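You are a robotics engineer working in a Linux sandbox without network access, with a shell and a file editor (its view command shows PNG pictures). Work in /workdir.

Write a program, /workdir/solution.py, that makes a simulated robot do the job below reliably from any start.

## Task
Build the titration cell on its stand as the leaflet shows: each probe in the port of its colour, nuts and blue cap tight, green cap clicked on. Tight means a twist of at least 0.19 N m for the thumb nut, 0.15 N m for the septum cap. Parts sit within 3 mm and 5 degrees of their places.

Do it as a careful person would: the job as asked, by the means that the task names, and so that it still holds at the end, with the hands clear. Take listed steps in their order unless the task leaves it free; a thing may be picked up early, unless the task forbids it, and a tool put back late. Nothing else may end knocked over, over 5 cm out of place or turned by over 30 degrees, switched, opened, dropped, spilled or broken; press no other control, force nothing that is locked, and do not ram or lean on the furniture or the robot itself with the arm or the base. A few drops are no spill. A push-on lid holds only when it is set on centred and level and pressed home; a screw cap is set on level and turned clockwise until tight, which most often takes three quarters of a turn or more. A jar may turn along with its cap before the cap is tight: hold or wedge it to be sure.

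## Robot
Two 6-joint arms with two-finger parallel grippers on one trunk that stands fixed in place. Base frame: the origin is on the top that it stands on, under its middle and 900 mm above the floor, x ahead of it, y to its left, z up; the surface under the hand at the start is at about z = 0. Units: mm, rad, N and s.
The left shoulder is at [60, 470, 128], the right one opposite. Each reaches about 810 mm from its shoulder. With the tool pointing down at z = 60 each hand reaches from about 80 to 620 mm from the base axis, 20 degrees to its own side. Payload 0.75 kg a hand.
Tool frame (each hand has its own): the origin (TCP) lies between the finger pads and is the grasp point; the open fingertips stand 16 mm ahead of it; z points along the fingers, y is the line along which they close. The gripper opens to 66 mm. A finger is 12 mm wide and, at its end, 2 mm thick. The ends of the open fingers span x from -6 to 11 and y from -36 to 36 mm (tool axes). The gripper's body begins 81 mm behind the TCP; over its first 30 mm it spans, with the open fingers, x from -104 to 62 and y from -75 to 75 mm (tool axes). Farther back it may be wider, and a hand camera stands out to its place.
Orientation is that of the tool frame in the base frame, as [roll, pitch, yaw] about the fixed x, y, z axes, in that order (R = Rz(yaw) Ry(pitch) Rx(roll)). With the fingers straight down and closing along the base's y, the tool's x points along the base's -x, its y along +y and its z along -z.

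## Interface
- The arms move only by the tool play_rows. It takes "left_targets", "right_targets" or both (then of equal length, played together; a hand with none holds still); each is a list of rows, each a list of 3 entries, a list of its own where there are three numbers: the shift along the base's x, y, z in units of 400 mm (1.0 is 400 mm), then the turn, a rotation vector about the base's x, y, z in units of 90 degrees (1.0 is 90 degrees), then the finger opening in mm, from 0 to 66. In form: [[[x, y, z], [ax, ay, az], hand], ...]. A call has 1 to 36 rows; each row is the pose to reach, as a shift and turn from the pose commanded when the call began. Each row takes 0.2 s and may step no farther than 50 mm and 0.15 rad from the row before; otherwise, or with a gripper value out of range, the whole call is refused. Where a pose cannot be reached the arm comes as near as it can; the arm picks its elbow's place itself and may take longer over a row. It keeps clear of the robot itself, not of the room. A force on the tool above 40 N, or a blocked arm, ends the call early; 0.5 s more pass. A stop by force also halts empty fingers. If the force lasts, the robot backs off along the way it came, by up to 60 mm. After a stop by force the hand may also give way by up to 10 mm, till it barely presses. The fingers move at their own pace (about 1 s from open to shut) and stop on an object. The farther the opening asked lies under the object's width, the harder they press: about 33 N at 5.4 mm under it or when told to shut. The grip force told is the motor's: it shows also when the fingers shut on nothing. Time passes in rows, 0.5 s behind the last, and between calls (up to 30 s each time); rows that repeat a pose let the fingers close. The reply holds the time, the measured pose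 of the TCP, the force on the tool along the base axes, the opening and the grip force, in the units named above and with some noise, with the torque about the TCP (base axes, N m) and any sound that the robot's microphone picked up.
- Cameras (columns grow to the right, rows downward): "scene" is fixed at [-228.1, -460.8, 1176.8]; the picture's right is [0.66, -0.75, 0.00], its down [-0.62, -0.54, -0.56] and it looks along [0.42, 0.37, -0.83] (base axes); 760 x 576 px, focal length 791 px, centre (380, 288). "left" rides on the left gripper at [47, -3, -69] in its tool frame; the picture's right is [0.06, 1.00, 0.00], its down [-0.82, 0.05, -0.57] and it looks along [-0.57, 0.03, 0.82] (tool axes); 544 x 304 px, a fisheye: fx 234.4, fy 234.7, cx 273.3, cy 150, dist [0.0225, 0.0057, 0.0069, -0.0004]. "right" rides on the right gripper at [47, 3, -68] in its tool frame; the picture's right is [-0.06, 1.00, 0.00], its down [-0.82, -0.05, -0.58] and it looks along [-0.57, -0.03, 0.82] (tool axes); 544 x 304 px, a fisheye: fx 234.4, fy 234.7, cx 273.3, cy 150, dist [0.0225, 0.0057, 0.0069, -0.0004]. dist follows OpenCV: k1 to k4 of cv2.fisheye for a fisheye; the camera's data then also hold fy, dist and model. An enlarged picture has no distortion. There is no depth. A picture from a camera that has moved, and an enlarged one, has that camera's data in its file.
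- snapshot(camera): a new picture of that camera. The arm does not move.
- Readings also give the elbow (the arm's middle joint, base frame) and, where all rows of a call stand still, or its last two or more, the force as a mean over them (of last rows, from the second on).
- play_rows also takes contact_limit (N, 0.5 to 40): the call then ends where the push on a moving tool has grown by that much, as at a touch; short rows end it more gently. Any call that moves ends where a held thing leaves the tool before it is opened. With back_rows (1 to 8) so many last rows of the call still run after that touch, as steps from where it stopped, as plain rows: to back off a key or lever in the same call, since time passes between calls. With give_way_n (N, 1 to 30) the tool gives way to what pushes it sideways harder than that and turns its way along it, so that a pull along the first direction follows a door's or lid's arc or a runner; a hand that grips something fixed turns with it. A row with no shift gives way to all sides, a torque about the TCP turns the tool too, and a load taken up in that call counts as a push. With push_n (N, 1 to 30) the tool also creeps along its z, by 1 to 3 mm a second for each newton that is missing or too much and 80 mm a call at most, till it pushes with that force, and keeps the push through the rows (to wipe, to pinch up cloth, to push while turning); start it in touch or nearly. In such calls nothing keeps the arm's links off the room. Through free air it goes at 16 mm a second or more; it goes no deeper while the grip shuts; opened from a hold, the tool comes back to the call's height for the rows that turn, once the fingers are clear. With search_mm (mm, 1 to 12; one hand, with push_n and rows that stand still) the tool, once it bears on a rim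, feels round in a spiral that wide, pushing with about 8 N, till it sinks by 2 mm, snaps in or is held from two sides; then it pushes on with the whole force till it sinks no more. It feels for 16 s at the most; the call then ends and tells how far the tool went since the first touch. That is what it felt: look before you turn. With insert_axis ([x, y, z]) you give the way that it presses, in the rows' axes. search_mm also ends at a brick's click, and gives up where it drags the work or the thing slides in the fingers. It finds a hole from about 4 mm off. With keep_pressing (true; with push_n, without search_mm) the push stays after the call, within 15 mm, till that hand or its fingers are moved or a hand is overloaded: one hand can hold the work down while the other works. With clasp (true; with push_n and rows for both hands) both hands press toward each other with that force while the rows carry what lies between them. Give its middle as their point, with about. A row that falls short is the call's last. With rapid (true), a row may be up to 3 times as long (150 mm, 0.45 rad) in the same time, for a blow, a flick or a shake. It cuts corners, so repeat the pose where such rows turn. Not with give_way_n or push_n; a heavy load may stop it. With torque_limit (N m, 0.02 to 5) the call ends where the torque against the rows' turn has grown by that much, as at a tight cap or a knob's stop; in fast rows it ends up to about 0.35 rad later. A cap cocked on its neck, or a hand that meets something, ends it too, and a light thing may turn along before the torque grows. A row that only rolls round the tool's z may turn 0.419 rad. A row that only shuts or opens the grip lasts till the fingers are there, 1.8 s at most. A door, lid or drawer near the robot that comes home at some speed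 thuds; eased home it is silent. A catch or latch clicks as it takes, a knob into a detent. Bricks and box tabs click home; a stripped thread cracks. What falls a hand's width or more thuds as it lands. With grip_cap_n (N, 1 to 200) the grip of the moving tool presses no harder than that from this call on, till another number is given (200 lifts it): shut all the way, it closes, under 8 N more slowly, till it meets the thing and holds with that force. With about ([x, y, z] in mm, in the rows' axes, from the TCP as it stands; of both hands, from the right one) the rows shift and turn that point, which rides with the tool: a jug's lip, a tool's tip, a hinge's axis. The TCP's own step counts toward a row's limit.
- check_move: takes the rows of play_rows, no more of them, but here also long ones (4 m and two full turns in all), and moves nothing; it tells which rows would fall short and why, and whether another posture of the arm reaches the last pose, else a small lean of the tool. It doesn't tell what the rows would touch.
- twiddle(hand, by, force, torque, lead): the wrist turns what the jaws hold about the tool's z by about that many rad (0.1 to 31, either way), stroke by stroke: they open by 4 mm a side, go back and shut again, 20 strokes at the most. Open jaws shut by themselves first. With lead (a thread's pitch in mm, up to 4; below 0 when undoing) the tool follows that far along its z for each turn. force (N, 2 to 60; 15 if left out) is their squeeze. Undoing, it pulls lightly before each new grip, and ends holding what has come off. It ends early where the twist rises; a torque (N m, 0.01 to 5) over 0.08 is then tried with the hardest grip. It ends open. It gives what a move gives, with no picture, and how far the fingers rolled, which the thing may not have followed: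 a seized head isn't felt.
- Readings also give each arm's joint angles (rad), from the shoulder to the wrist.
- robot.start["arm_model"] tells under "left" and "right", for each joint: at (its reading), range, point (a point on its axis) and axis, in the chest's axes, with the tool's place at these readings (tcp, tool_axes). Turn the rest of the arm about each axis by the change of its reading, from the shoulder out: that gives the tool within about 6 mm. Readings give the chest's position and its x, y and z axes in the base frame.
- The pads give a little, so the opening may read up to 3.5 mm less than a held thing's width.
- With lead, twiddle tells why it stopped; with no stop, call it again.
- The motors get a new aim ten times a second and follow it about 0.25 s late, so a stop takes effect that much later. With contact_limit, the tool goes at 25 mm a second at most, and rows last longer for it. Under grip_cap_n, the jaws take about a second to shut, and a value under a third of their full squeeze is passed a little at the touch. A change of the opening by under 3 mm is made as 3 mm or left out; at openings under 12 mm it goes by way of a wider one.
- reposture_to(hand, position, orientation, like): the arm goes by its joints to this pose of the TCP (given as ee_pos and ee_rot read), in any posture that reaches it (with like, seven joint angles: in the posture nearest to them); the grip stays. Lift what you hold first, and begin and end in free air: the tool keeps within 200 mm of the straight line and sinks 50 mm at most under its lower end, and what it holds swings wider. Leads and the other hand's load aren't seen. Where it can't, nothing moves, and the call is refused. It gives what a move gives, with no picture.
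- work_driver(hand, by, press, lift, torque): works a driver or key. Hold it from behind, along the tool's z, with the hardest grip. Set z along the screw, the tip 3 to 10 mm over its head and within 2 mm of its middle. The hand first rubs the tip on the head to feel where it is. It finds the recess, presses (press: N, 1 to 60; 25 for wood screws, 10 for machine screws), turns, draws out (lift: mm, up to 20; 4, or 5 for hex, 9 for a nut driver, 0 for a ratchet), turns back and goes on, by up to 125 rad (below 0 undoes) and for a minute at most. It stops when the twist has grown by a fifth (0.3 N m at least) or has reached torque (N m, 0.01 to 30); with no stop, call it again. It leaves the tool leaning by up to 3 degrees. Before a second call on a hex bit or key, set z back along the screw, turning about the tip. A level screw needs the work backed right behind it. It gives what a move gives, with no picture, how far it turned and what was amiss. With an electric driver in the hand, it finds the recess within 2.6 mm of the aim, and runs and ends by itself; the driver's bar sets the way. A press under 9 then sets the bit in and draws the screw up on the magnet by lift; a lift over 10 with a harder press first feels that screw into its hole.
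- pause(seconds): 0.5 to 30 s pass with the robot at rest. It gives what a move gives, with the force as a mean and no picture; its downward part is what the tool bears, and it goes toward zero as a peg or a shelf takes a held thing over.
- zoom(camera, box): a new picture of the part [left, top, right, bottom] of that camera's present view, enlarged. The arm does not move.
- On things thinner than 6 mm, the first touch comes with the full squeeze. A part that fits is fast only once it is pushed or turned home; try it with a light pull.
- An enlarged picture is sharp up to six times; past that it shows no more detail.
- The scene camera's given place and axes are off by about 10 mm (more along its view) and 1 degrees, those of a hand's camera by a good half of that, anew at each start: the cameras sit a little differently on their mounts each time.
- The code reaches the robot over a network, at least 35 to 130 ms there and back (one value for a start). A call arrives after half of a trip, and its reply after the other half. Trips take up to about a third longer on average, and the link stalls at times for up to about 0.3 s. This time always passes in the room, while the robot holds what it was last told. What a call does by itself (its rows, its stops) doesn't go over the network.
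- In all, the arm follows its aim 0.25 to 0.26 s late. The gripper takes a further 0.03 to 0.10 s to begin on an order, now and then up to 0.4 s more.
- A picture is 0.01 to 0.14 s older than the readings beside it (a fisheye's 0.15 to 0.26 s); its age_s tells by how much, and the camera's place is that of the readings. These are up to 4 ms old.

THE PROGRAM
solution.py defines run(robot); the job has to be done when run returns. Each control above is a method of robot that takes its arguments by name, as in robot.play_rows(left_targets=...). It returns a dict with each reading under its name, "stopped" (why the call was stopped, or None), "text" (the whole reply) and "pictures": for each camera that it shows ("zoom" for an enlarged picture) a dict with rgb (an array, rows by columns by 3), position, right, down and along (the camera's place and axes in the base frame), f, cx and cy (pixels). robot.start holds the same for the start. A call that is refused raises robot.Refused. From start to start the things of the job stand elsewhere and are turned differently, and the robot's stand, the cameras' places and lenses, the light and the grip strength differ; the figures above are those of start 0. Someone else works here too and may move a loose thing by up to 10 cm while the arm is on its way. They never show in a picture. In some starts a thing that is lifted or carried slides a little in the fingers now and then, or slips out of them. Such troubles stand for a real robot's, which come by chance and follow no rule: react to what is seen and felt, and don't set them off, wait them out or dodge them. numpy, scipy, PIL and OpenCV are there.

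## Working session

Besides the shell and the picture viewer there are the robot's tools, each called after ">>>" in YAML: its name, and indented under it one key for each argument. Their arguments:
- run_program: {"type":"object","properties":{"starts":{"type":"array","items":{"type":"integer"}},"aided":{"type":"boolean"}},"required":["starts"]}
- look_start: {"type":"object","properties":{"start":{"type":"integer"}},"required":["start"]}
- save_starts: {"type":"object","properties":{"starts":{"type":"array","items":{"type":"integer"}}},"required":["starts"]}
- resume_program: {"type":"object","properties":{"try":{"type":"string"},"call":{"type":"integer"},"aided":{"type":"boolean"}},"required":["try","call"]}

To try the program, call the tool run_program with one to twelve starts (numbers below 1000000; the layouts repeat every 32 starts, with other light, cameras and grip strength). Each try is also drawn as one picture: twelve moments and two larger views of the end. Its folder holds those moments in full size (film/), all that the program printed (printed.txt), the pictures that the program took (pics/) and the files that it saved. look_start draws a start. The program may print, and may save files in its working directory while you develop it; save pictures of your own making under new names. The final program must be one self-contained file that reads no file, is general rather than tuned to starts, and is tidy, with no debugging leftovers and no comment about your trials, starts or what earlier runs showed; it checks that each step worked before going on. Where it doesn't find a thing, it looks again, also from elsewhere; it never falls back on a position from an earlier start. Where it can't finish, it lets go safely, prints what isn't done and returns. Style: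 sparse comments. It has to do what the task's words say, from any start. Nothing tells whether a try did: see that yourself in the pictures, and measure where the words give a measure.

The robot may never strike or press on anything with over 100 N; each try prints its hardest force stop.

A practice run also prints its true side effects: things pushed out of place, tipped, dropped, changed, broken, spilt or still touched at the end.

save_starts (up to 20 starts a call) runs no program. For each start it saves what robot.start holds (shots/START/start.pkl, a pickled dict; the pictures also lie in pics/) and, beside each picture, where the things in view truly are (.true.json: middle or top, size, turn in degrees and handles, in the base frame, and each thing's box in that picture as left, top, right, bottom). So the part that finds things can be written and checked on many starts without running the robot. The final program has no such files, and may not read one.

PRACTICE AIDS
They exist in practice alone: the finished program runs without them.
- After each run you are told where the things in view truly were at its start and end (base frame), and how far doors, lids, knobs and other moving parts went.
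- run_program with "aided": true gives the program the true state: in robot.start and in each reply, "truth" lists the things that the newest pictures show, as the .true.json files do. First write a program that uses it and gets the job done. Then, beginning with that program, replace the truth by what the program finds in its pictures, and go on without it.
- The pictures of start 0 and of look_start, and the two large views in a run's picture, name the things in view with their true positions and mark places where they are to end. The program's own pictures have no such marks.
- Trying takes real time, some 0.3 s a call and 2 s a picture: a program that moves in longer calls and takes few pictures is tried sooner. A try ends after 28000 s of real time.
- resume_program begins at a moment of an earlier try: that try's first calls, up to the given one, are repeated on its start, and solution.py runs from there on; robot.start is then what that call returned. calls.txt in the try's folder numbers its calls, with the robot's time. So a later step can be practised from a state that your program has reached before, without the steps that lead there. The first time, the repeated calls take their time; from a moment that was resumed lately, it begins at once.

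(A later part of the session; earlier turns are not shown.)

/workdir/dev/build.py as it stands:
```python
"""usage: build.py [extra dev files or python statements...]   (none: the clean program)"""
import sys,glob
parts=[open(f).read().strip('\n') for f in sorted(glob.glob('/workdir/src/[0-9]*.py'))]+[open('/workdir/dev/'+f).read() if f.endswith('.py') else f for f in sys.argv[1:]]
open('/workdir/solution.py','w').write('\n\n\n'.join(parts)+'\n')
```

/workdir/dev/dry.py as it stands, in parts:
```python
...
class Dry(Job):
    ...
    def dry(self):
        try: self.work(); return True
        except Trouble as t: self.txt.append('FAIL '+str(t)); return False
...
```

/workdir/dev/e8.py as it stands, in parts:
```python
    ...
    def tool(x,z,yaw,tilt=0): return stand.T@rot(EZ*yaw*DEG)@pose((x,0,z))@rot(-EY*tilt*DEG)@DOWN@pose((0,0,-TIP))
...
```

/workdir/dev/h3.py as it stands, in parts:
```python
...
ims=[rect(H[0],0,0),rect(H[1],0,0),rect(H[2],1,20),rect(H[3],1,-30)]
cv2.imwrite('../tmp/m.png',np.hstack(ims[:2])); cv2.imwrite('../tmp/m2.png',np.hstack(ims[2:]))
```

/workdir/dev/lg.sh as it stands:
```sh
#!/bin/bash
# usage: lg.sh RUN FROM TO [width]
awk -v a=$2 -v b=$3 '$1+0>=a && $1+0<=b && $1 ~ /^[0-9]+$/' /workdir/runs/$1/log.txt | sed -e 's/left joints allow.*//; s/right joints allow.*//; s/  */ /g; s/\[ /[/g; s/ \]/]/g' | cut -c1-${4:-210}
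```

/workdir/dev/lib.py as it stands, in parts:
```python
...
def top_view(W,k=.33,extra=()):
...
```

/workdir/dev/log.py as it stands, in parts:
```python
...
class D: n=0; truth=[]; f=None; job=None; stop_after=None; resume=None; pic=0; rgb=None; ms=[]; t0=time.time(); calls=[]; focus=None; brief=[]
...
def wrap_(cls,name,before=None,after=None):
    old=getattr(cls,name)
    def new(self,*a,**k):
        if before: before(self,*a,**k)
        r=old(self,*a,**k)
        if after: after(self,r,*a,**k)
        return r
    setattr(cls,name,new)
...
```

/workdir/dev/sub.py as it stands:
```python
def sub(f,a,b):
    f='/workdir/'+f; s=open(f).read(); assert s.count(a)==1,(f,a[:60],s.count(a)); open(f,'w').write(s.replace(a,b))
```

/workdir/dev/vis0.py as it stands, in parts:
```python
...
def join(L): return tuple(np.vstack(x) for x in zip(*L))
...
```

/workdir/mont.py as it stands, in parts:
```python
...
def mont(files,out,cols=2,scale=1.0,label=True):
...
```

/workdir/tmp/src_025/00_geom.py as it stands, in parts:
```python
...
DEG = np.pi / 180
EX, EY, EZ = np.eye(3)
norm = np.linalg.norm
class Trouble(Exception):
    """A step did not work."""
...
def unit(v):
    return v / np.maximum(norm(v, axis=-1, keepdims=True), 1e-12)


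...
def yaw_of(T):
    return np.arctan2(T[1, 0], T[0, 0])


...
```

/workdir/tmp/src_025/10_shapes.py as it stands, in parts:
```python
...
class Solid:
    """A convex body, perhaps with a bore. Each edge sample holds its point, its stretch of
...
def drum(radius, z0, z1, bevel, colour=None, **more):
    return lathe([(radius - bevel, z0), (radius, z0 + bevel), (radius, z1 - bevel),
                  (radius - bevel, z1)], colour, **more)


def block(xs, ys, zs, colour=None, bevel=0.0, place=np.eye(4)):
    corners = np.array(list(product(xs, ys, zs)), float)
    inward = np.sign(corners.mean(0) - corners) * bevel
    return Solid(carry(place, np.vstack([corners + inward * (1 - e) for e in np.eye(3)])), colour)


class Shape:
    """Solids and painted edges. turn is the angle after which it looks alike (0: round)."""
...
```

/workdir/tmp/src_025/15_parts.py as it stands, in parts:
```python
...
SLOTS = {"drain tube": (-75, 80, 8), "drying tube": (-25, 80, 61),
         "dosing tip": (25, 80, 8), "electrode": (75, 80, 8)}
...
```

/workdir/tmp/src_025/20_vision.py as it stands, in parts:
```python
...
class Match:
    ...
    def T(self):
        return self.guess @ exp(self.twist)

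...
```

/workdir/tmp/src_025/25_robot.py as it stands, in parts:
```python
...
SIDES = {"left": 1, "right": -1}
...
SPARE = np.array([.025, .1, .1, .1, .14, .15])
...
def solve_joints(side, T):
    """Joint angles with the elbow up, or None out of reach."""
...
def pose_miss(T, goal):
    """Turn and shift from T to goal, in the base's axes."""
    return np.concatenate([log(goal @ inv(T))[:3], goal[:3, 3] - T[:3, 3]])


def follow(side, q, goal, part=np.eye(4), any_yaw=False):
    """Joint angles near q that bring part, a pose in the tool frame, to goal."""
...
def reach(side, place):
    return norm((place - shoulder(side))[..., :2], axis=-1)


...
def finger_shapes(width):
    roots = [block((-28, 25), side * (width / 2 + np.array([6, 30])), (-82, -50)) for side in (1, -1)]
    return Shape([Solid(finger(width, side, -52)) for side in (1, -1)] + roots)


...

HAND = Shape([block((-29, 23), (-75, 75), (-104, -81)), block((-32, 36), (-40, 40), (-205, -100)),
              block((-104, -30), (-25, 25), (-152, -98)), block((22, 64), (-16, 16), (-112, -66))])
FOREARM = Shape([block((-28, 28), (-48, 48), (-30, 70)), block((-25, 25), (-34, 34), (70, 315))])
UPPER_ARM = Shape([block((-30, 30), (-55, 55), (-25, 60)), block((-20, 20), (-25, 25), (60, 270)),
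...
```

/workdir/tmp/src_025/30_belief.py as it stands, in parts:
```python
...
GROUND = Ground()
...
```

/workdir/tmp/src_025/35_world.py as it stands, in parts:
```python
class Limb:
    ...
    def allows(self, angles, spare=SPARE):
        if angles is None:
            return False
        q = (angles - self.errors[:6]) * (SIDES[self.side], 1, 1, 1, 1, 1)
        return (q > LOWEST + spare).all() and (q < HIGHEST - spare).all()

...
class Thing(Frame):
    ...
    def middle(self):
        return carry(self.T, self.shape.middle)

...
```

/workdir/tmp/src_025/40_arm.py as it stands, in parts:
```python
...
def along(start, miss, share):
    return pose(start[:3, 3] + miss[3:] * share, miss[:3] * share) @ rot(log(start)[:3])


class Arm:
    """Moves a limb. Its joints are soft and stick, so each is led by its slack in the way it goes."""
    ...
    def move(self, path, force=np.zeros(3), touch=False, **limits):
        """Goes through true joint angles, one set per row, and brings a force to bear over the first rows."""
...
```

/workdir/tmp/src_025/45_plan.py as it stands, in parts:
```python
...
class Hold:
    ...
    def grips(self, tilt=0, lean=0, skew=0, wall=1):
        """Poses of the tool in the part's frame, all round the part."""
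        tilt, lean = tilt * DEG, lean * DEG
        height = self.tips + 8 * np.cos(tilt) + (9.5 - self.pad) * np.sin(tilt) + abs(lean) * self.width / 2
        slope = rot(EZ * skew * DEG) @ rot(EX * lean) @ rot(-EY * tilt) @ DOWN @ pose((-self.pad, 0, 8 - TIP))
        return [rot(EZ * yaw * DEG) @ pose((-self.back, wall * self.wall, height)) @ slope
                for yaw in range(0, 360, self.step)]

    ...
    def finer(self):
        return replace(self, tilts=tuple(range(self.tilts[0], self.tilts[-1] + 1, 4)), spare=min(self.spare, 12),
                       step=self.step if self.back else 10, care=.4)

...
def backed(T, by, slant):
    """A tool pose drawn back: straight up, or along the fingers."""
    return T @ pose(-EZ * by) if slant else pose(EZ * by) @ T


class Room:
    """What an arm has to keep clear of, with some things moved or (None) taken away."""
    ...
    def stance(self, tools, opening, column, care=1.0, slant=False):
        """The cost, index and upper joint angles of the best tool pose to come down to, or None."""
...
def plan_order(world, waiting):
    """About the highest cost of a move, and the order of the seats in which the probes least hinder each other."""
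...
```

View /workdir/tmp/m.png

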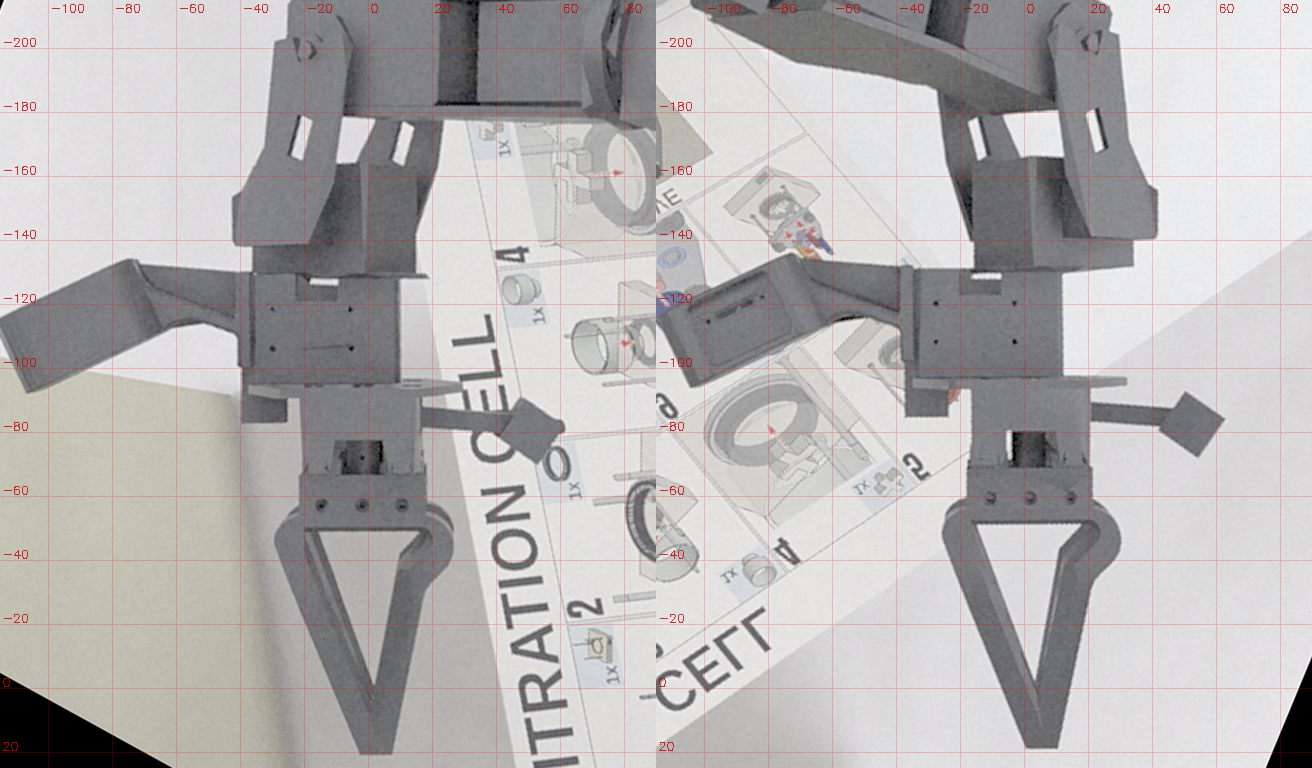

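View /workdir/tmp/m2.png

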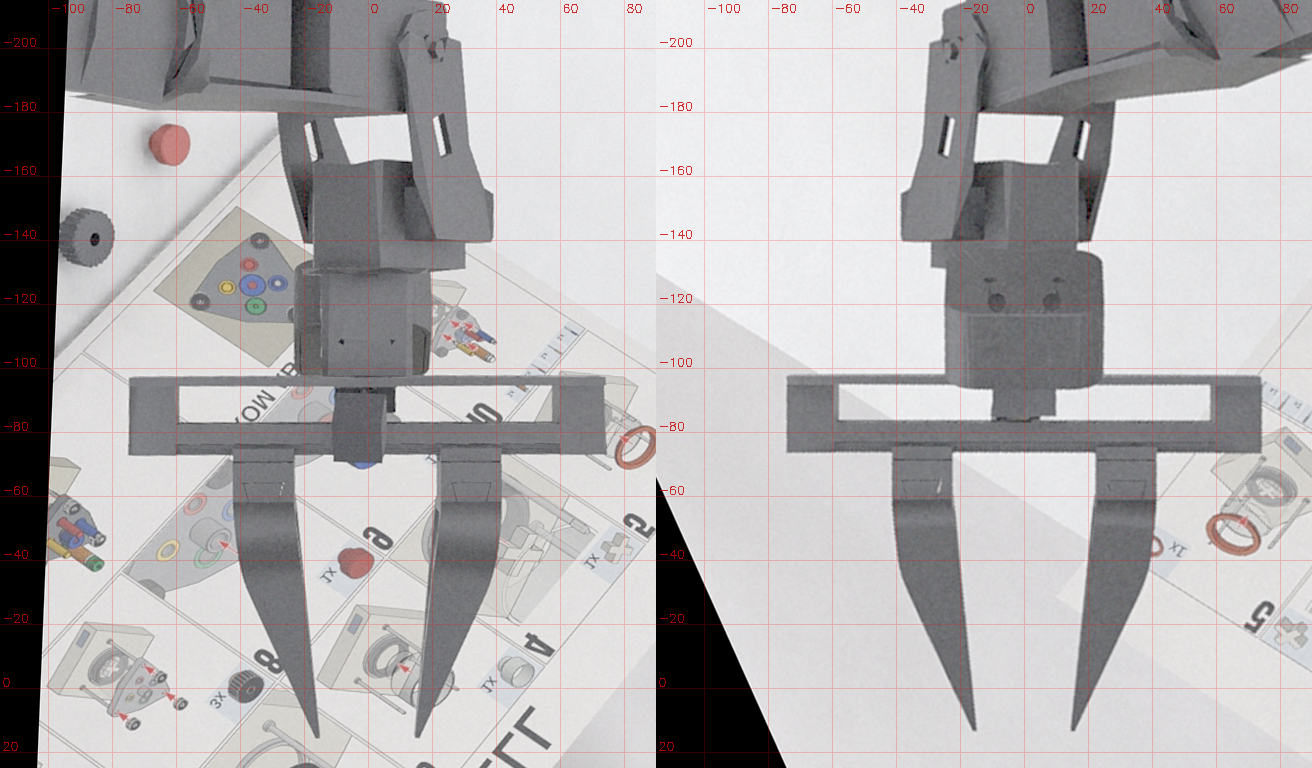

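```bash
cd /workdir/dev; cat sub.py; cat dry.py; cat p7.py
```

```text
def sub(f,a,b):
    f='/workdir/'+f; s=open(f).read(); assert s.count(a)==1,(f,a[:60],s.count(a)); open(f,'w').write(s.replace(a,b))
"""Dry run of Job's logic. usage: dry.py N... (N>=100: synthetic)"""
from lib import *
WS=pickle.load(open('worlds.pkl','rb'))
SMALL=('nut','septum','blue cap','green cap','cross')
def note(*a): pass
def layout(s):
    rng=np.random.default_rng(s)
    b=s if s<100 else [3,4,15,17][s%4] if s>=1000 else s%20
    things=list(WS[b]['things']); leaf=WS[b]['leaflet']; R=dict(things)['rack']
    if b in(5,6,9,13,18): leaf=R@pose([-290 if b==5 else -240,245,0])
    have=[k for k,T in things]; missing=[k for k in set(SMALL) if k not in have]+['nut']*(3-have.count('nut'))
    if s>=100:
        missing=list(SMALL)+['nut']*2; things=[(k,T) for k,T in things if k not in SMALL]
        G=pose(np.r_[rng.uniform(-20,20,2),0]); things=[(k,G@T) for k,T in things]; leaf=G@leaf; R=G@R
    for k in missing:
        while True:
            p=carry(R,[rng.uniform(-400,215),rng.uniform(-280,280),0]); sh=SHAPES[k]
            if min(reach(h,p) for h in SIDES)>755 or p[0]<60: continue
            bodies=[(SHAPES[a],T) for a,T in things]+[(LEAFLET,leaf),(MAST,np.eye(4))]+[(FOOT,pose(shoulder(h)*(1,1,0))) for h in SIDES]
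            gap=min(so.distance(carry(inv(T),p+EZ*np.array([[8],[65]]))).min() if not so.bore else norm(carry(inv(T),p)[:2])-so.high[0] for shp,T in bodies for so in shp.solids if so.high[2]>5)
            q=carry(inv(leaf),p)
            if gap<sh.width/2+12 or abs(q[0])<230 and q[1]>0: continue
            out=(abs(carry(inv(R),p)[:2])-(125,110)).max()
            things.append((k,pose(p*(1,1,0)+EZ*4*(out<0),EZ*rng.uniform(0,7)))); break
    return things,leaf
class Dry(Job):
    def __init__(self,s):
        self.rng=np.random.default_rng(s); things,leaf=layout(s)
        W=self.world=World(); W.leaflet=leaf
        for kind,T in things:
            t=next(t for t in W.things if t.kind==kind and not t.known); t.reset(GROUND,T,0.); t.known=True
        for k in SLOTS: W[k].attach(W['rack'])
        for h,l in W.limbs.items(): l.read(outlook(h,*PARKED))
        self.robot=type('R',(),{'Refused':type('X',(Exception,),{})}); self.arms={}
        self.seats=seats(W); self.todo=list(self.seats); self.txt=[]; self.ims=[]; self.pulls=0
    def name(self,plan): return '%s%d%s'%(plan.side[0],plan.slope,'*' if plan.hold.care<1 else '')
    def transfer(self,th,seat,plan):
        W=self.world; side,grip,hold=plan.side,plan.grip,plan.hold; R=Room(W,side); R2=Room(W,side,{th:None})
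        self.txt.append(('%s:%s' if seat.parent is not GROUND else '(%s:%s)')%(th.kind[:3],self.name(plan)))
        hi=R2.some_stance([th.T@grip],hold.opening,hold.lift).above
        opts=seat.options(grip); to=room_for(W,side,th,seat.parent).some_stance([seat.parent.T@t@grip for t in opts],hold.width+hold.release,seat.column)
        if abs(hi[3])>1: self.txt[-1]+='~%.1f'%hi[3]
        try:
            R.route(outlook(side,*PARKED),hi,hold.opening); R2.route(hi,to.above,hold.width,with_margin(carry(inv(grip),th.shape.surface(8))))
        except Trouble: self.txt[-1]+='/NOWAY'; raise
        th.reset(seat.parent,opts[to.index],0.); th.snapped=True
    def turn(self,th,thread,turns,easy=0):
        p=plan_turn(self.world,th)
        if easy: self.txt[-1]+='@'+p.side[0]
        return True
    def pull(self,d):
        W=self.world; p=plan_pull(W,d.rod,d.shift)
        if not p: self.txt.append('PULL?'); raise Trouble('no pull')
        self.txt.append('D%d,%d%s'%(*p[0][:2],self.name(p[1])))
        W['stand'].reset(GROUND,trail(W['stand'].T,d.rod,p[0]*self.rng.uniform(.88,1.08),self.rng.uniform(120,350)),0.)
    def find(self,th): pass
    def sight(self,*a): pass
    def dry(self):
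        try: self.work(); return True
        except Trouble as t: self.txt.append('FAIL '+str(t)); return False
if __name__=='__main__':
    ids=[i for a in sys.argv[1:] for i in (range(*map(int,a.split(':'))) if ':' in a else [int(a)])]
    for s in ids:
        t0=time.time(); J=Dry(s); ok=J.dry()
        print(s,' '.join(J.txt),'%.0fs'%(time.time()-t0),flush=True)
        if not ok:
            im=top_view(J.world,.4); cv2.putText(im,'%d %s'%(s,J.txt[-1][5:]),(3,14),0,.45,(0,0,255),1); cv2.imwrite('../tmp/fail_%d.png'%s,im)
from p1 import *
W=make(3); th=W['septum']; 
W['stand'].known=False
R=Room(W,'left',{th:None}); h=HOLDS['septum'].cramped(th.shape)
res=[]
for tilt in range(-42,55,6):
  for lean in (0,-8,8,-16,16,-24,24):
    best=-99
    for k,g in enumerate(h.grips(tilt,lean)):
        qs=[solve_joints('left',backed(th.T@g,z,False)) for z in (0,45)]
        if all(R.limb.allows(q,SPARE*.4) for q in qs):
            gap=min(R.arm_gap(q,h.opening,care=.4) for q in qs)
            if gap>best: best,bk=gap,k*10
    if best>-4: res.append((round(best,1),tilt,lean,bk))
print(sorted(res)[::-1])
```

```bash
cd /workdir/dev; cat > e.py <<'E'
from sub import sub
sub('src/25_robot.py','''HAND = Shape([block((-29, 23), (-75, 75), (-104, -81)), block((-32, 36), (-40, 40), (-205, -100)),
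              block((-104, -30), (-25, 25), (-152, -98)), block((22, 64), (-16, 16), (-112, -66))])
''','''def slab(outline, half):
    return Solid([(x, y, z) for x, z in outline for y in (-half, half)])


# The fingers' rail, the wrist, the motor with the box behind it, and the fisheye on its stalk.
HAND = Shape([slab([(-18, -75), (18, -75), (24, -97), (-28, -97)], 75), drum(41, -205, -131, 1),
              slab([(30, -96), (-38, -84), (-105, -93), (-115, -117), (-75, -135), (12, -131)], 23),
              slab([(17, -82), (17, -89), (50, -92), (62, -82), (52, -71)], 12)])
''')
sub('src/25_robot.py','block((-28, 25), side * (width / 2 + np.array([6, 30])), (-82, -50))','block((-22, 22), side * (width / 2 + np.array([7, 27])), (-76, -50))')
E
python e.py; python h3.py 1; python p7.py; (python dry.py 3 15 > ../tmp/d1.txt & python dry.py 4 17 > ../tmp/d2.txt; wait); cat ../tmp/d1.txt ../tmp/d2.txt
```

```text
[  31.01 1121.26 -120.85]
[  -14.48 -1039.02  -105.94]
[1070.03  -18.46 -115.95]
[-1197.25     2.4   -114.41]
[(np.float64(2.9), 18, -24, 80), (np.float64(2.3), 54, -24, 30), (np.float64(1.0), 24, -24, 70), (np.float64(-0.9), 12, 0, 120), (np.float64(-1.0), 48, -24, 40), (np.float64(-1.4), 12, -8, 130), (np.float64(-1.4), 0, -16, 130), (np.float64(-1.4), -12, -24, 140), (np.float64(-1.8), -6, -24, 140), (np.float64(-2.2), 24, -16, 70), (np.float64(-2.2), -12, 0, 300), (np.float64(-2.3), 42, -24, 40), (np.float64(-2.3), -6, -16, 150), (np.float64(-2.5), -18, -24, 150), (np.float64(-2.6), 18, -16, 80), (np.float64(-2.7), 18, -8, 60), (np.float64(-2.8), 12, -24, 90), (np.float64(-3.3), 6, -16, 130), (np.float64(-3.4), 24, 16, 350), (np.float64(-3.5), -12, -16, 160), (np.float64(-3.9), 12, -16, 120)]
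3 (hea:r0) (sea:r0) (gla:r40) (nut:r12) D-75,-95r33 D-75,-97r24 D-75,-75r24 cen:r12 gla:r0 cro:r13 sea:r0 hea:r0 nut:r12@r nut:r0@r (nut:l0) nut:r0@r (sep:l66*) sep:r0 blu:r12@r (gre:r0) D-25,100r40 D-13,67r40 D-22,82l52 D-15,90l40 ele:l45 dos:l33 dry:l33 dra:l40 gre:r24 75s
15 (cen:r0) (gla:r0) (sep:r24) D-90,-40r33 D-90,-30r24 D-90,-45r24 cen:r12 gla:r0 (cro:l12) cro:r13 sea:r12 hea:r0 (nut:l33) nut:r0@r (nut:l12) nut:r0@r (nut:l12) nut:r0@r sep:r0 (blu:l12) blu:r0@r D-22,54r40 D-30,60l58 D-30,60l40 dra:r33 dry:r45 FAIL no arm can bring the electrode to its place 74s
4 (hea:r0) (cen:r0) (gla:r0) D-37,-97r24 D-45,-60r24 cen:r12 gla:r0 (cro:l89*) cro:r13 sea:r12 hea:r0 nut:r24@r (nut:l33) nut:r0@r (nut:l33) nut:r0@r sep:r12 (blu:l33) blu:r0@r D0,45l58 D0,30l40 dra:r40 dos:l12 dos:r40 dry:r52 ele:l58 gre:r0 71s
17 (cen:r0) (nut:r24) D-75,-60r40 D-67,-67r24 D-75,-60r24 cen:r12 gla:r45 (cro:r12) cro:r13 sea:r24 hea:r0 nut:l40@r nut:r0@r (nut:l12) nut:r0@r (sep:l12) sep:r0 (blu:l12) blu:r0@r D0,75l40 D0,75l40 dra:l40 ele:l40 dos:l45 dry:l24 gre:l24 60s
```

View /workdir/tmp/m.png

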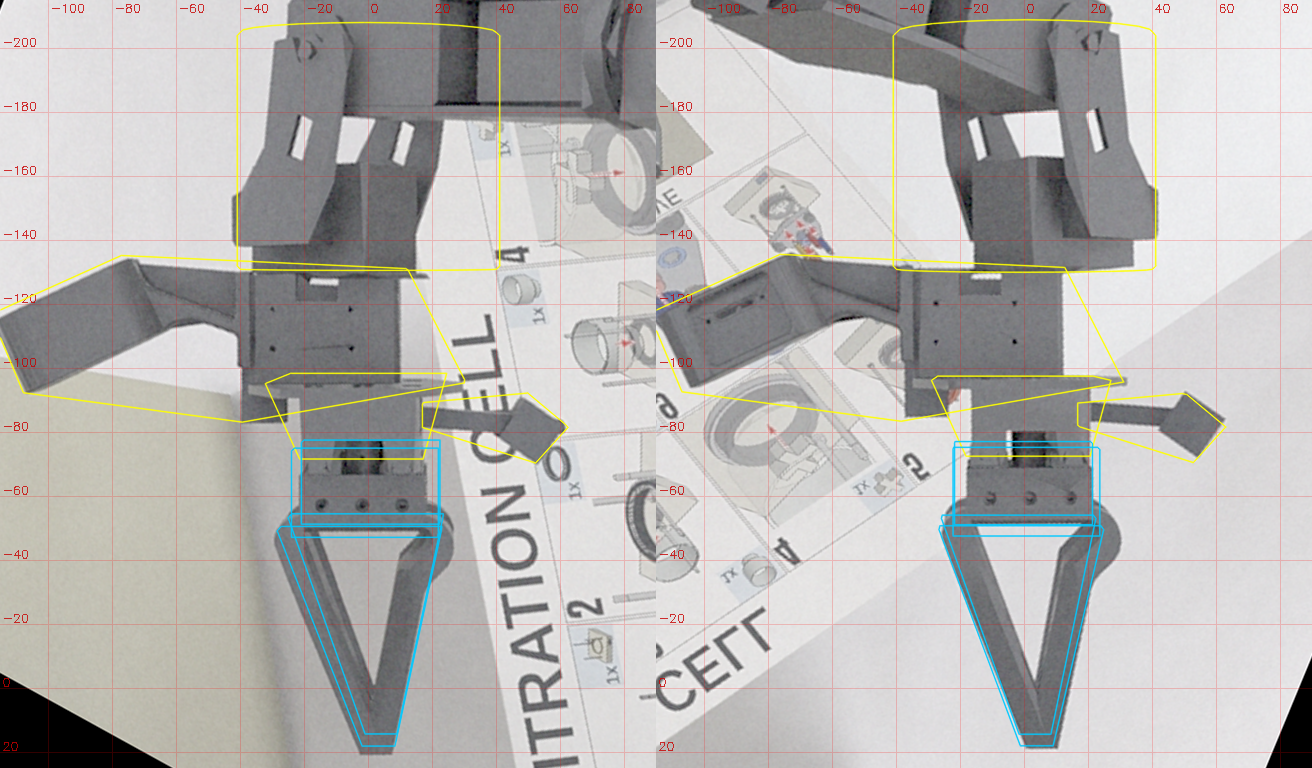

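```bash
cd /workdir/dev; cat > v1.py <<'E'
from dry import *
ims=[]
for s in map(int,sys.argv[1:]):
    J=Dry(s); im=top_view(J.world,.55); cv2.putText(im,str(s),(3,14),0,.5,(0,0,255),1); ims.append(im)
    print(s,{k:(J.world[k].middle[:2].round(),round(yaw_of(J.world[k].T)/DEG)) for k in ('stand','rack')},[ (k,[int(reach(h,J.world[k].middle)) for h in SIDES]) for k in SLOTS])
mont(ims,'../tmp/m.png',2)
E
python v1.py 3 4 15 17
```

```text
3 {'stand': (array([ 709., -124.]), -100), 'rack': (array([565., 157.]), 83)} [('drain tube', [562, 699]), ('drying tube', [535, 743]), ('dosing tip', [511, 788]), ('electrode', [491, 833])]
4 {'stand': (array([ 545., -100.]), 90), 'rack': (array([510., 145.]), 90)} [('drain tube', [544, 654]), ('drying tube', [509, 696]), ('dosing tip', [476, 739]), ('electrode', [446, 782])]
15 {'stand': (array([ 730., -148.]), -104), 'rack': (array([497., 138.]), 87)} [('drain tube', [536, 643]), ('drying tube', [501, 686]), ('dosing tip', [469, 730]), ('electrode', [440, 776])]
17 {'stand': (array([646.,  14.]), 2), 'rack': (array([510., 245.]), 90)} [('drain tube', [476, 739]), ('drying tube', [446, 782]), ('dosing tip', [420, 827]), ('electrode', [399, 872])]
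```

View /workdir/tmp/m.png

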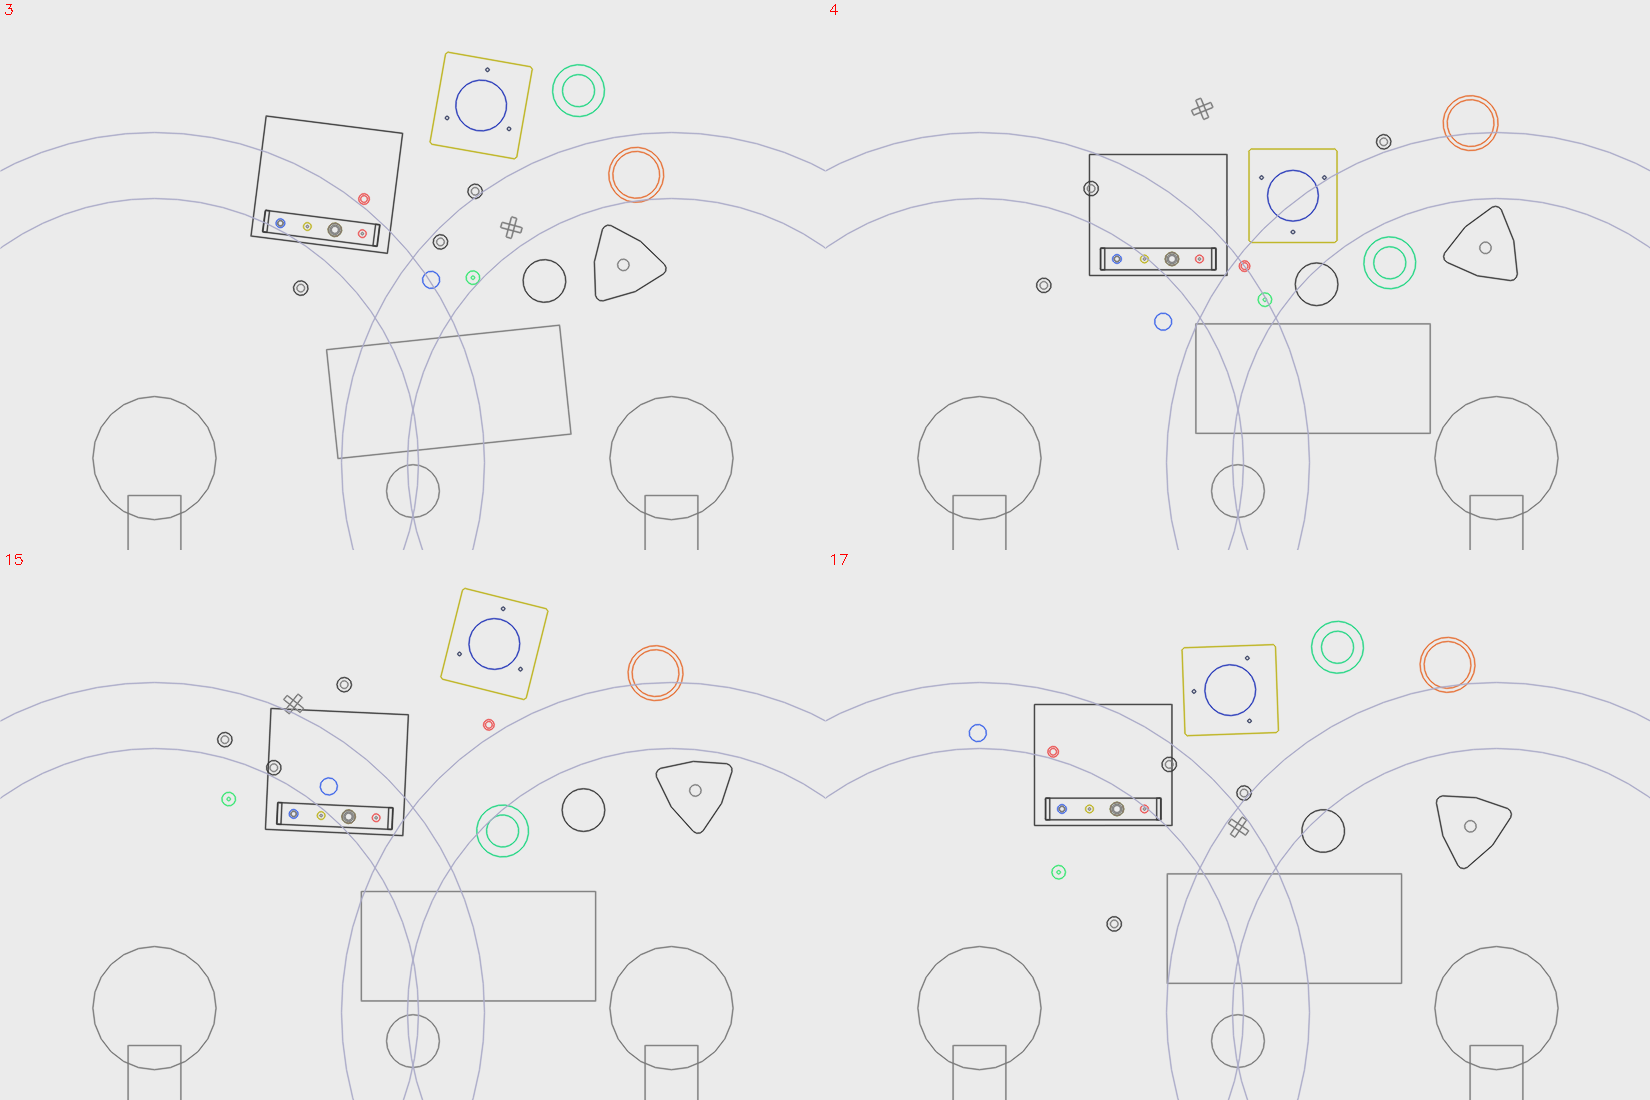

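View /workdir/tmp/fail_15.png

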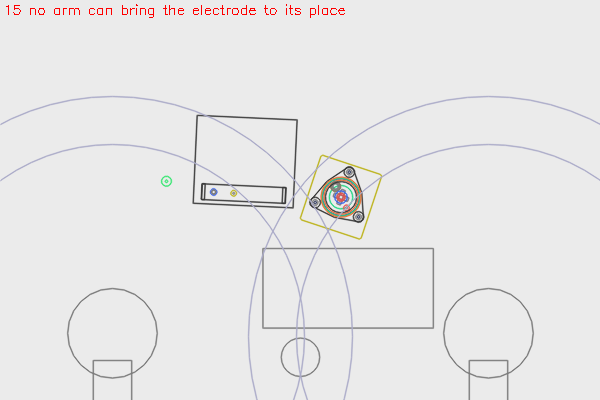

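```bash
cd /workdir/dev; cat > v2.py <<'E'
from dry import *
J=Dry(15); W=J.world
old=J.fit
def fit(seat):
    if seat.kind in SLOTS: raise Trouble('stop')
    return old(seat)
J.fit=fit; J.dry(); print(J.txt, W['stand'].T[:2,3], yaw_of(W['stand'].T)/DEG)
pickle.dump([(t.kind,t.T,t.parent.kind if t.parent is not GROUND else None) for t in W.things],open('../tmp/st15.pkl','wb'))
waiting=[s for s in J.todo if s.kind in SLOTS]
print(plan_order(W,waiting)[0])
for seat in waiting:
    th=W[seat.kind]; print(seat.kind,[int(reach(h,seat.T[:3,3])) for h in SIDES])
    for hold in (seat.hold,seat.hold.finer()):
      for side in SIDES:
        R=Room(W,side,{th:None}); row=[]
        for tilt in hold.tilts:
            g=hold.grips(tilt)
            a=R.stance([th.T@x for x in g],hold.opening,hold.lift,hold.care); b=R.stance([seat.T@x for x in g],hold.width+hold.release,seat.column,hold.care)
            ik=any(all(R.limb.allows(solve_joints(side,backed(seat.T@x,z,False)),SPARE*hold.care) for z in (0,seat.column)) for x in g)
            row.append('%d:%s%s'%(tilt,'P' if a else '-','S' if b else 'i' if ik else '-'))
        print('  ',side,' '.join(row))
E
python v2.py
```

```text
['(cen:r0)', '(gla:r0)', '(sep:r24)', 'D-90,-40r33', 'D-90,-30r24', 'D-90,-45r24', 'cen:r12', 'gla:r0', '(cro:l12)', 'cro:r13', 'sea:r12', 'hea:r0', '(nut:l33)', 'nut:r0@r', '(nut:l12)', 'nut:r0@r', '(nut:l12)', 'nut:r0@r', 'sep:r0', '(blu:l12)', 'blu:r0@r', 'D-22,54r40', 'D-30,60l58', 'D-30,60l40', 'FAIL stop'] [ 408.25 -101.37] -108.33483966952078
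999.0000071189264
drain tube [667, 479]
   left 0:-- 12:P- 24:P- 33:P- 40:P- 45:P- 52:PS 58:PS 64:PS
   right 0:-S 12:-S 24:-S 33:PS 40:PS 45:-S 52:-S 58:-S 64:-S
   left 0:-- 4:P- 8:P- 12:P- 16:P- 20:P- 24:P- 28:P- 32:P- 36:P- 40:P- 44:P- 48:Pi 52:PS 56:PS 60:PS 64:PS
   right 0:-S 4:-S 8:-S 12:-S 16:-S 20:-S 24:-S 28:-S 32:PS 36:PS 40:PS 44:PS 48:PS 52:-S 56:-S 60:-S 64:-S
dosing tip [639, 518]
   left 0:P- 12:P- 24:P- 33:P- 40:PS 45:PS 52:PS 58:PS 64:PS
   right 0:-- 12:-i 24:-S 33:-S 40:-S 45:-S 52:-S 58:-S 64:-S
   left 0:P- 4:P- 8:P- 12:P- 16:P- 20:P- 24:P- 28:P- 32:P- 36:P- 40:PS 44:PS 48:PS 52:PS 56:PS 60:PS 64:PS
   right 0:-- 4:-- 8:-- 12:-S 16:-S 20:-S 24:-S 28:-S 32:-S 36:-S 40:-S 44:-S 48:-S 52:-S 56:-S 60:-S 64:-S
electrode [699, 497]
   left 0:P- 12:P- 24:P- 33:P- 40:P- 45:P- 52:P- 58:Pi 64:Pi
   right 0:-- 12:-S 24:-S 33:-S 40:-S 45:-S 52:-S 58:-S 64:-S
   left 0:P- 4:P- 8:P- 12:P- 16:P- 20:P- 24:P- 28:P- 32:P- 36:P- 40:P- 44:P- 48:P- 52:P- 56:Pi 60:Pi 64:Pi
   right 0:-- 4:-S 8:-S 12:-S 16:-S 20:-S 24:-S 28:-S 32:-S 36:-S 40:-S 44:-S 48:-S 52:-S 56:-S 60:-S 64:-S
drying tube [672, 535]
   left 0:P- 12:P- 24:P- 33:P- 40:P- 45:PS 52:PS 58:PS 64:PS
   right 0:-- 12:-S 24:-S 33:-S 40:-S 45:PS 52:PS 58:PS 64:PS
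   left 0:P- 4:P- 8:P- 12:P- 16:P- 20:P- 24:P- 28:P- 32:P- 36:P- 40:P- 44:PS 48:PS 52:PS 56:PS 60:PS 64:PS
   right 0:-- 4:-- 8:-S 12:-S 16:-S 20:-S 24:-S 28:-S 32:-S 36:-S 40:PS 44:PS 48:PS 52:PS 56:PS 60:PS 64:PS
```

```bash
cd /workdir/dev; cat cross.py; python cross.py 025_start15 | tail -40; ls ../runs/025_start15/; ./lg.sh 025_start15 758 790 200
```

```text
import pickle,sys,numpy as np,glob,re
for run in sys.argv[1:]:
    try: C=pickle.load(open(f'/workdir/runs/{run}/calls.pkl','rb'))
    except Exception: continue
    steps={int(l.split()[0]):' '.join(l.split()[1:3]) for l in open(f'/workdir/runs/{run}/log.txt') if re.match(r' *\d+ (STEP|TURN|HAUL )',l)}
    last=None; out=[]; tag=''
    for n,(name,k,r) in enumerate(C,1):
        tag=steps.get(n-1,tag)
        T={u['name'][:6]:u for u in r.get('truth') or []}
        if 'stirri' in T and 'cell s' in T and abs(T['stirri']['centre'][2]-48)<1.5 and 'cross' not in tag:
            d=np.subtract(T['stirri']['centre'],T['cell s']['centre'])[:2]; a=np.radians(T['cell s']['yaw']); c,s=np.cos(a),np.sin(a)
            d=np.array([c*d[0]+s*d[1],-s*d[0]+c*d[1]]); y=(T['stirri']['yaw']-T['cell s']['yaw'])%360
            if last is None or np.hypot(*(d-last[0]))>1.9 or abs(y-last[1])>3.5:
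                out.append('%d-%d %s (%.0f,%.0f) y%.0f t%d'%(m if last else n,n,tag,*d,y,T['stirri']['tilt'])); last=d,y
            m=n; end=d
    if out: print(run,' | '.join(out),'END %.1f'%np.hypot(*end))
025_start15 269-269 STEP seal (1,-1) y300 t0 | 567-568 TURN nut (2,-2) y299 t0 | 730-731 TURN blue (3,-0) y300 t1 | 765-766 HAUL [-43.84 (4,2) y300 t1 | 782-783 HAUL [-37.16 (6,4) y299 t1 END 7.6
calls.pkl
calls.txt
ck_040.pkl
ck_140.pkl
ck_163.pkl
ck_189.pkl
ck_268.pkl
ck_292.pkl
ck_317.pkl
ck_395.pkl
ck_478.pkl
ck_653.pkl
ck_676.pkl
ck_758.pkl
ck_819.pkl
ck_848.pkl
ck_871.pkl
ck_897.pkl
ck_926.pkl
film
film.png
log.txt
ov
pics
printed.txt
solution.py
758 # r f219 fing90/0 head96/1 blue91/1 nut87/1 nut96/1 nut73/0 stan74/3
758 blue cap true [477. -283. 157.] tilt1 z[146.0, 168.0] est-true [1.2 -2.4 -0.7] | stand e [0.9 -3.1 1.2]
758 DRAG [-57. -33.] [-90. 180.] [] [478. -285.] -131
759 . play r 20 t1314 p [477. -191.3 114.9] F [-2.6 -4. 1.5] Mz 0.01 q1.96 w 31.80 0.00 
760 # s f2038 head85/0 blue89/0 nut86/0 nut85/0 nut66/0 stan49/0
760 blue cap true [477. -283. 157.] tilt1 z[146.0, 168.0] est-true [1.2 -2.3 -0.7] | stand e [1. -3.1 1.2]
761 # r f237 fing92/1 head31/4!(38) blue96/1 nut100/0 nut83/1 stan64/9
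761 blue cap true [477. -283. 157.] tilt1 z[146.0, 168.0] est-true [1.2 -2.3 -0.7] | stand e [0.9 -3.1 1.2]
762 . play r 6 t1316 p [484.4 -212.7 88.4] F [10.5 10. 0.] Mz -0.06 q2.01 w 31.80 0.00 
763 # r f274 fing88/1 head46/3!(27) nut100/0 stan57/1
763 blue cap true [477. -283. 157.] tilt1 z[146.0, 168.0] est-true [1.2 -2.3 -0.7] | stand e [0.9 -3.1 1.2]
764 . play r 5 t1318 p [488.2 -228.7 70.8] F [8.6 8.6 -0.4] Mz -0.08 q2.05 w 31.80 0.00 
765 . play r 1 t1319 p [487. -226.3 70.6] F [8.3 6.8 0.] Mz -0.21 q2.06 w 5.50 32.90 
765 HAUL [-43.84 87.87 0.13] true [477. -282. 77.] tilt0 z[0.0, 153.0] est-true [0.9 -3.1 1.2]
766 . play r 28 t1326 p [450.1 -146.2 73.8] F [-4.3 -21.1 -4.7] Mz -0.04 q2.01 w 5.50 32.80 
767 . play r 7 t1328 p [443.9 -139.1 73.9] F [12. -6.7 -3.] Mz -0.07 q2.01 w 5.50 32.70 
767 HAULED [0.63 0.27 -3.12] true [456. -201. 77.] tilt0 z[0.0, 153.0] est-true [21.9 -84.1 1.2]
768 . play r 3 t1329 p [444.1 -138.7 73.6] F [4. 4.6 -1.3] Mz -0.03 q2.01 w 5.50 33.30 
769 . play r 1 t1330 p [444. -138.7 73.6] F [4.2 2.8 -0.7] Mz 0.02 q2.01 w 31.80 0.00 
770 . play r 9 t1332 p [430.6 -104.9 123.7] F [-7.9 -11.7 -3.] Mz 0.06 q1.91 w 31.80 0.10 
771 # s f1975 rack65/1!(12) head85/2 drai100/0 blue87/0 nut86/0 nut82/1 nut79/1 stan64/0
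771 blue cap true [456. -201. 157.] tilt1 z[146.0, 168.0] est-true [1. -2.1 -0.7] | stand e [0.8 -1.8 1.2]
772 # r f242 fing94/1 head21/0!(51) blue88/1 nut90/2 nut79/0 stan58/0
772 blue cap true [456. -201. 157.] tilt1 z[146.0, 168.0] est-true [0.9 -2.3 -0.7] | stand e [0.7 -2. 1.2]
772 DRAG [-57. -33.] [-75. 120.] [] [457. -203.] -113
773 . play r 36 t1350 p [239.8 -674.1 313.2] F [3.6 -4.5 3.2] Mz -0.02 q0.17 w 31.80 0.00 
774 . play r 12 t1353 p [184.2 -672.7 313.7] F [1.3 -1.8 2.3] Mz -0.03 q-0.05 w 31.80 0.10 
775 . play l 30 t1360 p [553. 88.5 165.5] F [-6.9 5.4 -0.8] Mz 0.00 q-0.07 w 32.20 0.00 
776 . play l 14 t1363 p [434.8 -97.4 118.1] F [-5.4 7.8 -0.5] Mz -0.01 q-0.08 w 32.20 0.00 
777 # s f1945 rack63/0!(13) head91/1 drai100/0 blue88/0 nut89/0 nut80/0 nut77/1 stan66/0
777 blue cap true [456. -201. 157.] tilt1 z[146.0, 168.0] est-true [0.9 -2.2 -0.7] | stand e [0.8 -2. 1.2]
778 # l f253 fing81/0 head71/2 blue100/3 nut100/7 stan68/1
778 blue cap true [456. -201. 157.] tilt1 z[146.0, 168.0] est-true [1. -2.1 -0.6] | stand e [0.9 -1.9 1.2]
779 . play l 6 t1365 p [448.5 -115.2 95.9] F [-6.5 8.4 0.4] Mz 0.00 q-0.09 w 32.20 0.10 
780 # l f291 fing93/0 stan60/2
780 blue cap true [456. -201. 157.] tilt1 z[146.0, 168.0] est-true [1. -2.1 -0.6] | stand e [0.8 -1.8 1.2]
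781 . play l 5 t1367 p [457. -131.3 78.2] F [-8.8 11.7 -0.2] Mz 0.03 q-0.08 w 32.20 0.10 
782 . play l 1 t1368 p [456.1 -132. 78.2] F [-9. 13.6 0.5] Mz 0.05 q-0.08 w 3.30 33.40 
782 HAUL [-37.16 60.04 -0.81] true [456. -201. 77.] tilt0 z[0.0, 153.0] est-true [0.8 -1.8 1.2]
783 . play l 23 t1374 p [418.5 -75.9 78.3] F [11.3 -19.8 -8.7] Mz -0.02 q-0.14 w 3.30 33.30 
783 HAULED [1.58 4.66 -1.96] true [430. -142. 77.] tilt0 z[0.0, 153.0] est-true [26.8 -60.8 1.2]
784 . play l 2 t1374 p [418.3 -75.9 78.3] F [2.5 -3.8 0.7] Mz -0.02 q-0.14 w 3.30 33.50 
785 . play l 1 t1376 p [419. -75.4 78.3] F [1.6 -1.5 0.] Mz 0.02 q-0.14 w 32.60 0.00 
786 . play l 7 t1378 p [396.6 -38.5 117.3] F [4.6 -7.6 -0.2] Mz -0.01 q-0.17 w 32.60 0.20 
787 # s f1832 rack74/0 head92/2 drai100/0 dosi100/0 dryi83/0 blue94/0 nut96/1 nut79/2 nut82/2 stan68/1
787 blue cap true [430. -143. 157.] tilt1 z[146.0, 168.0] est-true [1.5 -1.1 -0.5] | stand e [1.3 -1.8 1.3]
788 # l f262 fing87/0 head31/4!(32) blue92/0 nut83/1 nut87/1 stan56/1
788 blue cap true [430. -143. 157.] tilt1 z[146.0, 168.0] est-true [1.6 -1.1 -0.5] | stand e [1.4 -1.7 1.3]
788 DRAG [-57. -33.] [-45. 60.] [] [431. -143.] -100
789 . play l 6 t1387 p [395.8 -44.4 121.6] F [-5.6 7. -0.6] Mz 0.00 q-0.07 w 32.60 0.00 
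790 # s f1789 rack76/0 head90/1 drai100/0 dosi100/0 dryi81/0 blue93/0 nut96/0 nut74/0 nut80/2 stan64/1
790 blue cap true [430. -143. 157.] tilt1 z[146.0, 168.0] est-true [1.6 -1.1 -0.5] | stand e [1.4 -1.7 1.3]
```

```bash
cd /workdir/dev; python cross.py $(ls ../runs | grep -E '^0(1[5-9]|2[0-9])_') 2>&1 | cut -c1-260; cat stack.py
```

```text
016_start10 152-152 STEP seal (7,-0) y268 t0 END 7.1
016_start12 122-122 STEP seal (2,1) y90 t0 END 3.0
016_start8 162-162 STEP seal (4,-3) y93 t0 | 593-594 TURN blue (4,-1) y93 t0 | 752-753 STEP green (4,-3) y94 t0 END 5.0
018_start14 163-163 STEP seal (5,-2) y65 t0 END 5.1
018_start16 146-146 STEP seal (1,-0) y242 t0 END 0.0
018_start2 139-139 STEP seal (-1,-1) y1 t0 END 1.0
018_start8 196-196 STEP seal (0,-1) y121 t0 | 289-290 TURN nut (1,1) y121 t0 END 2.2
022_start14 144-144 STEP seal (2,-1) y59 t0 END 1.4
022_start19 204-204 STEP seal (-2,-0) y29 t0 | 222-223 STEP seal (1,0) y29 t0 END 1.0
022_start8 155-155 STEP seal (0,0) y120 t0 | 171-172 STEP seal (2,1) y121 t0 END 2.0
025_start15 269-269 STEP seal (1,-1) y300 t0 | 567-568 TURN nut (2,-2) y299 t0 | 730-731 TURN blue (3,-0) y300 t1 | 765-766 HAUL [-43.84 (4,2) y300 t1 | 782-783 HAUL [-37.16 (6,4) y299 t1 END 7.6
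025_start19 159-159 STEP seal (-2,0) y301 t0 | 175-176 STEP seal (-1,2) y301 t1 | 182-183 STEP seal (-1,-0) y301 t0 END 1.0
025_start3 213-213 STEP seal (1,0) y270 t0 | 368-369 TURN nut (0,3) y271 t0 END 3.0
import pickle,sys,numpy as np
for run in sys.argv[1:]:
    calls=pickle.load(open('/workdir/runs/%s/calls.pkl'%run,'rb')); st={}; last=None; print(run)
    for n,(name,k,rep) in enumerate(calls,1):
        if name not in('zoom','snapshot'): continue
        now={u['name']:np.array(u['centre']) for u in rep.get('truth') or []}
        st.update(now)
        s=st.get('cell stirrer stand')
        if s is None or 'cell stirrer stand' not in now: continue
        o=[]
        for nm,z in(('centring ring',46),('glass titration cell',79),('stirring cross',48),('seal ring',119)):
            o.append('%s(%d,%d)'%(nm[:4],*(now[nm]-s)[:2]) if nm in now and abs(now[nm][2]-z)<2 and np.hypot(*(now[nm]-s)[:2])<15 else '')
        line=(tuple(s[:2]),o)
        if any(o) and (last is None or line[0]!=last[0] or any(a and a!=b for a,b in zip(o,last[1]))):
            print('  ',n,s[:2],*o)
            last=(line[0],[a or b for a,b in zip(o,last[1] if last else o)])
```

```bash
cd /workdir/dev; cat > hx.py <<'E'
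def _haul(self, goal):
    start, path = self.limb.tool.T, [self.limb.angles]
    miss = pose_miss(start, goal)
    for share in np.linspace(0, 1, int(norm(miss[3:]) / D.pace) + 2):
        path.append(follow(self.side, path[-1], along(start, miss, share), self.limb.tool.local))
    way = unit(miss[3:])
    for newtons in (6, 9, 12):
        self.move(path, way * newtons + EZ * D.lift)
        if pose_miss(self.limb.tool.T, goal)[3:] @ way < 8:
            break
        path = path[-1:] * 6
    D.brief.append('| w%.1f dz%.1f'%(self.limb.width,self.limb.tool.T[2,3]-start[2,3]))
Arm.haul=_haul
def _crs(J,*a,**k):
    T={u['name'][:6]:u for u in D.truth}; d=np.subtract(T['stirri']['centre'],T['cell s']['centre'])[:2]
    D.brief.append('%s y%d cross %s'%(T['cell s']['centre'][:2],T['cell s']['yaw'],d))
wrap_(Hands,'pull',after=_crs)
E
cd ..; python dev/build.py log.py hx.py "D.resume='/workdir/runs/025_start15/ck_758.pkl'" "D.stop_after=5" "D.pace,D.lift=4,0"
```

```text
(no output)
```

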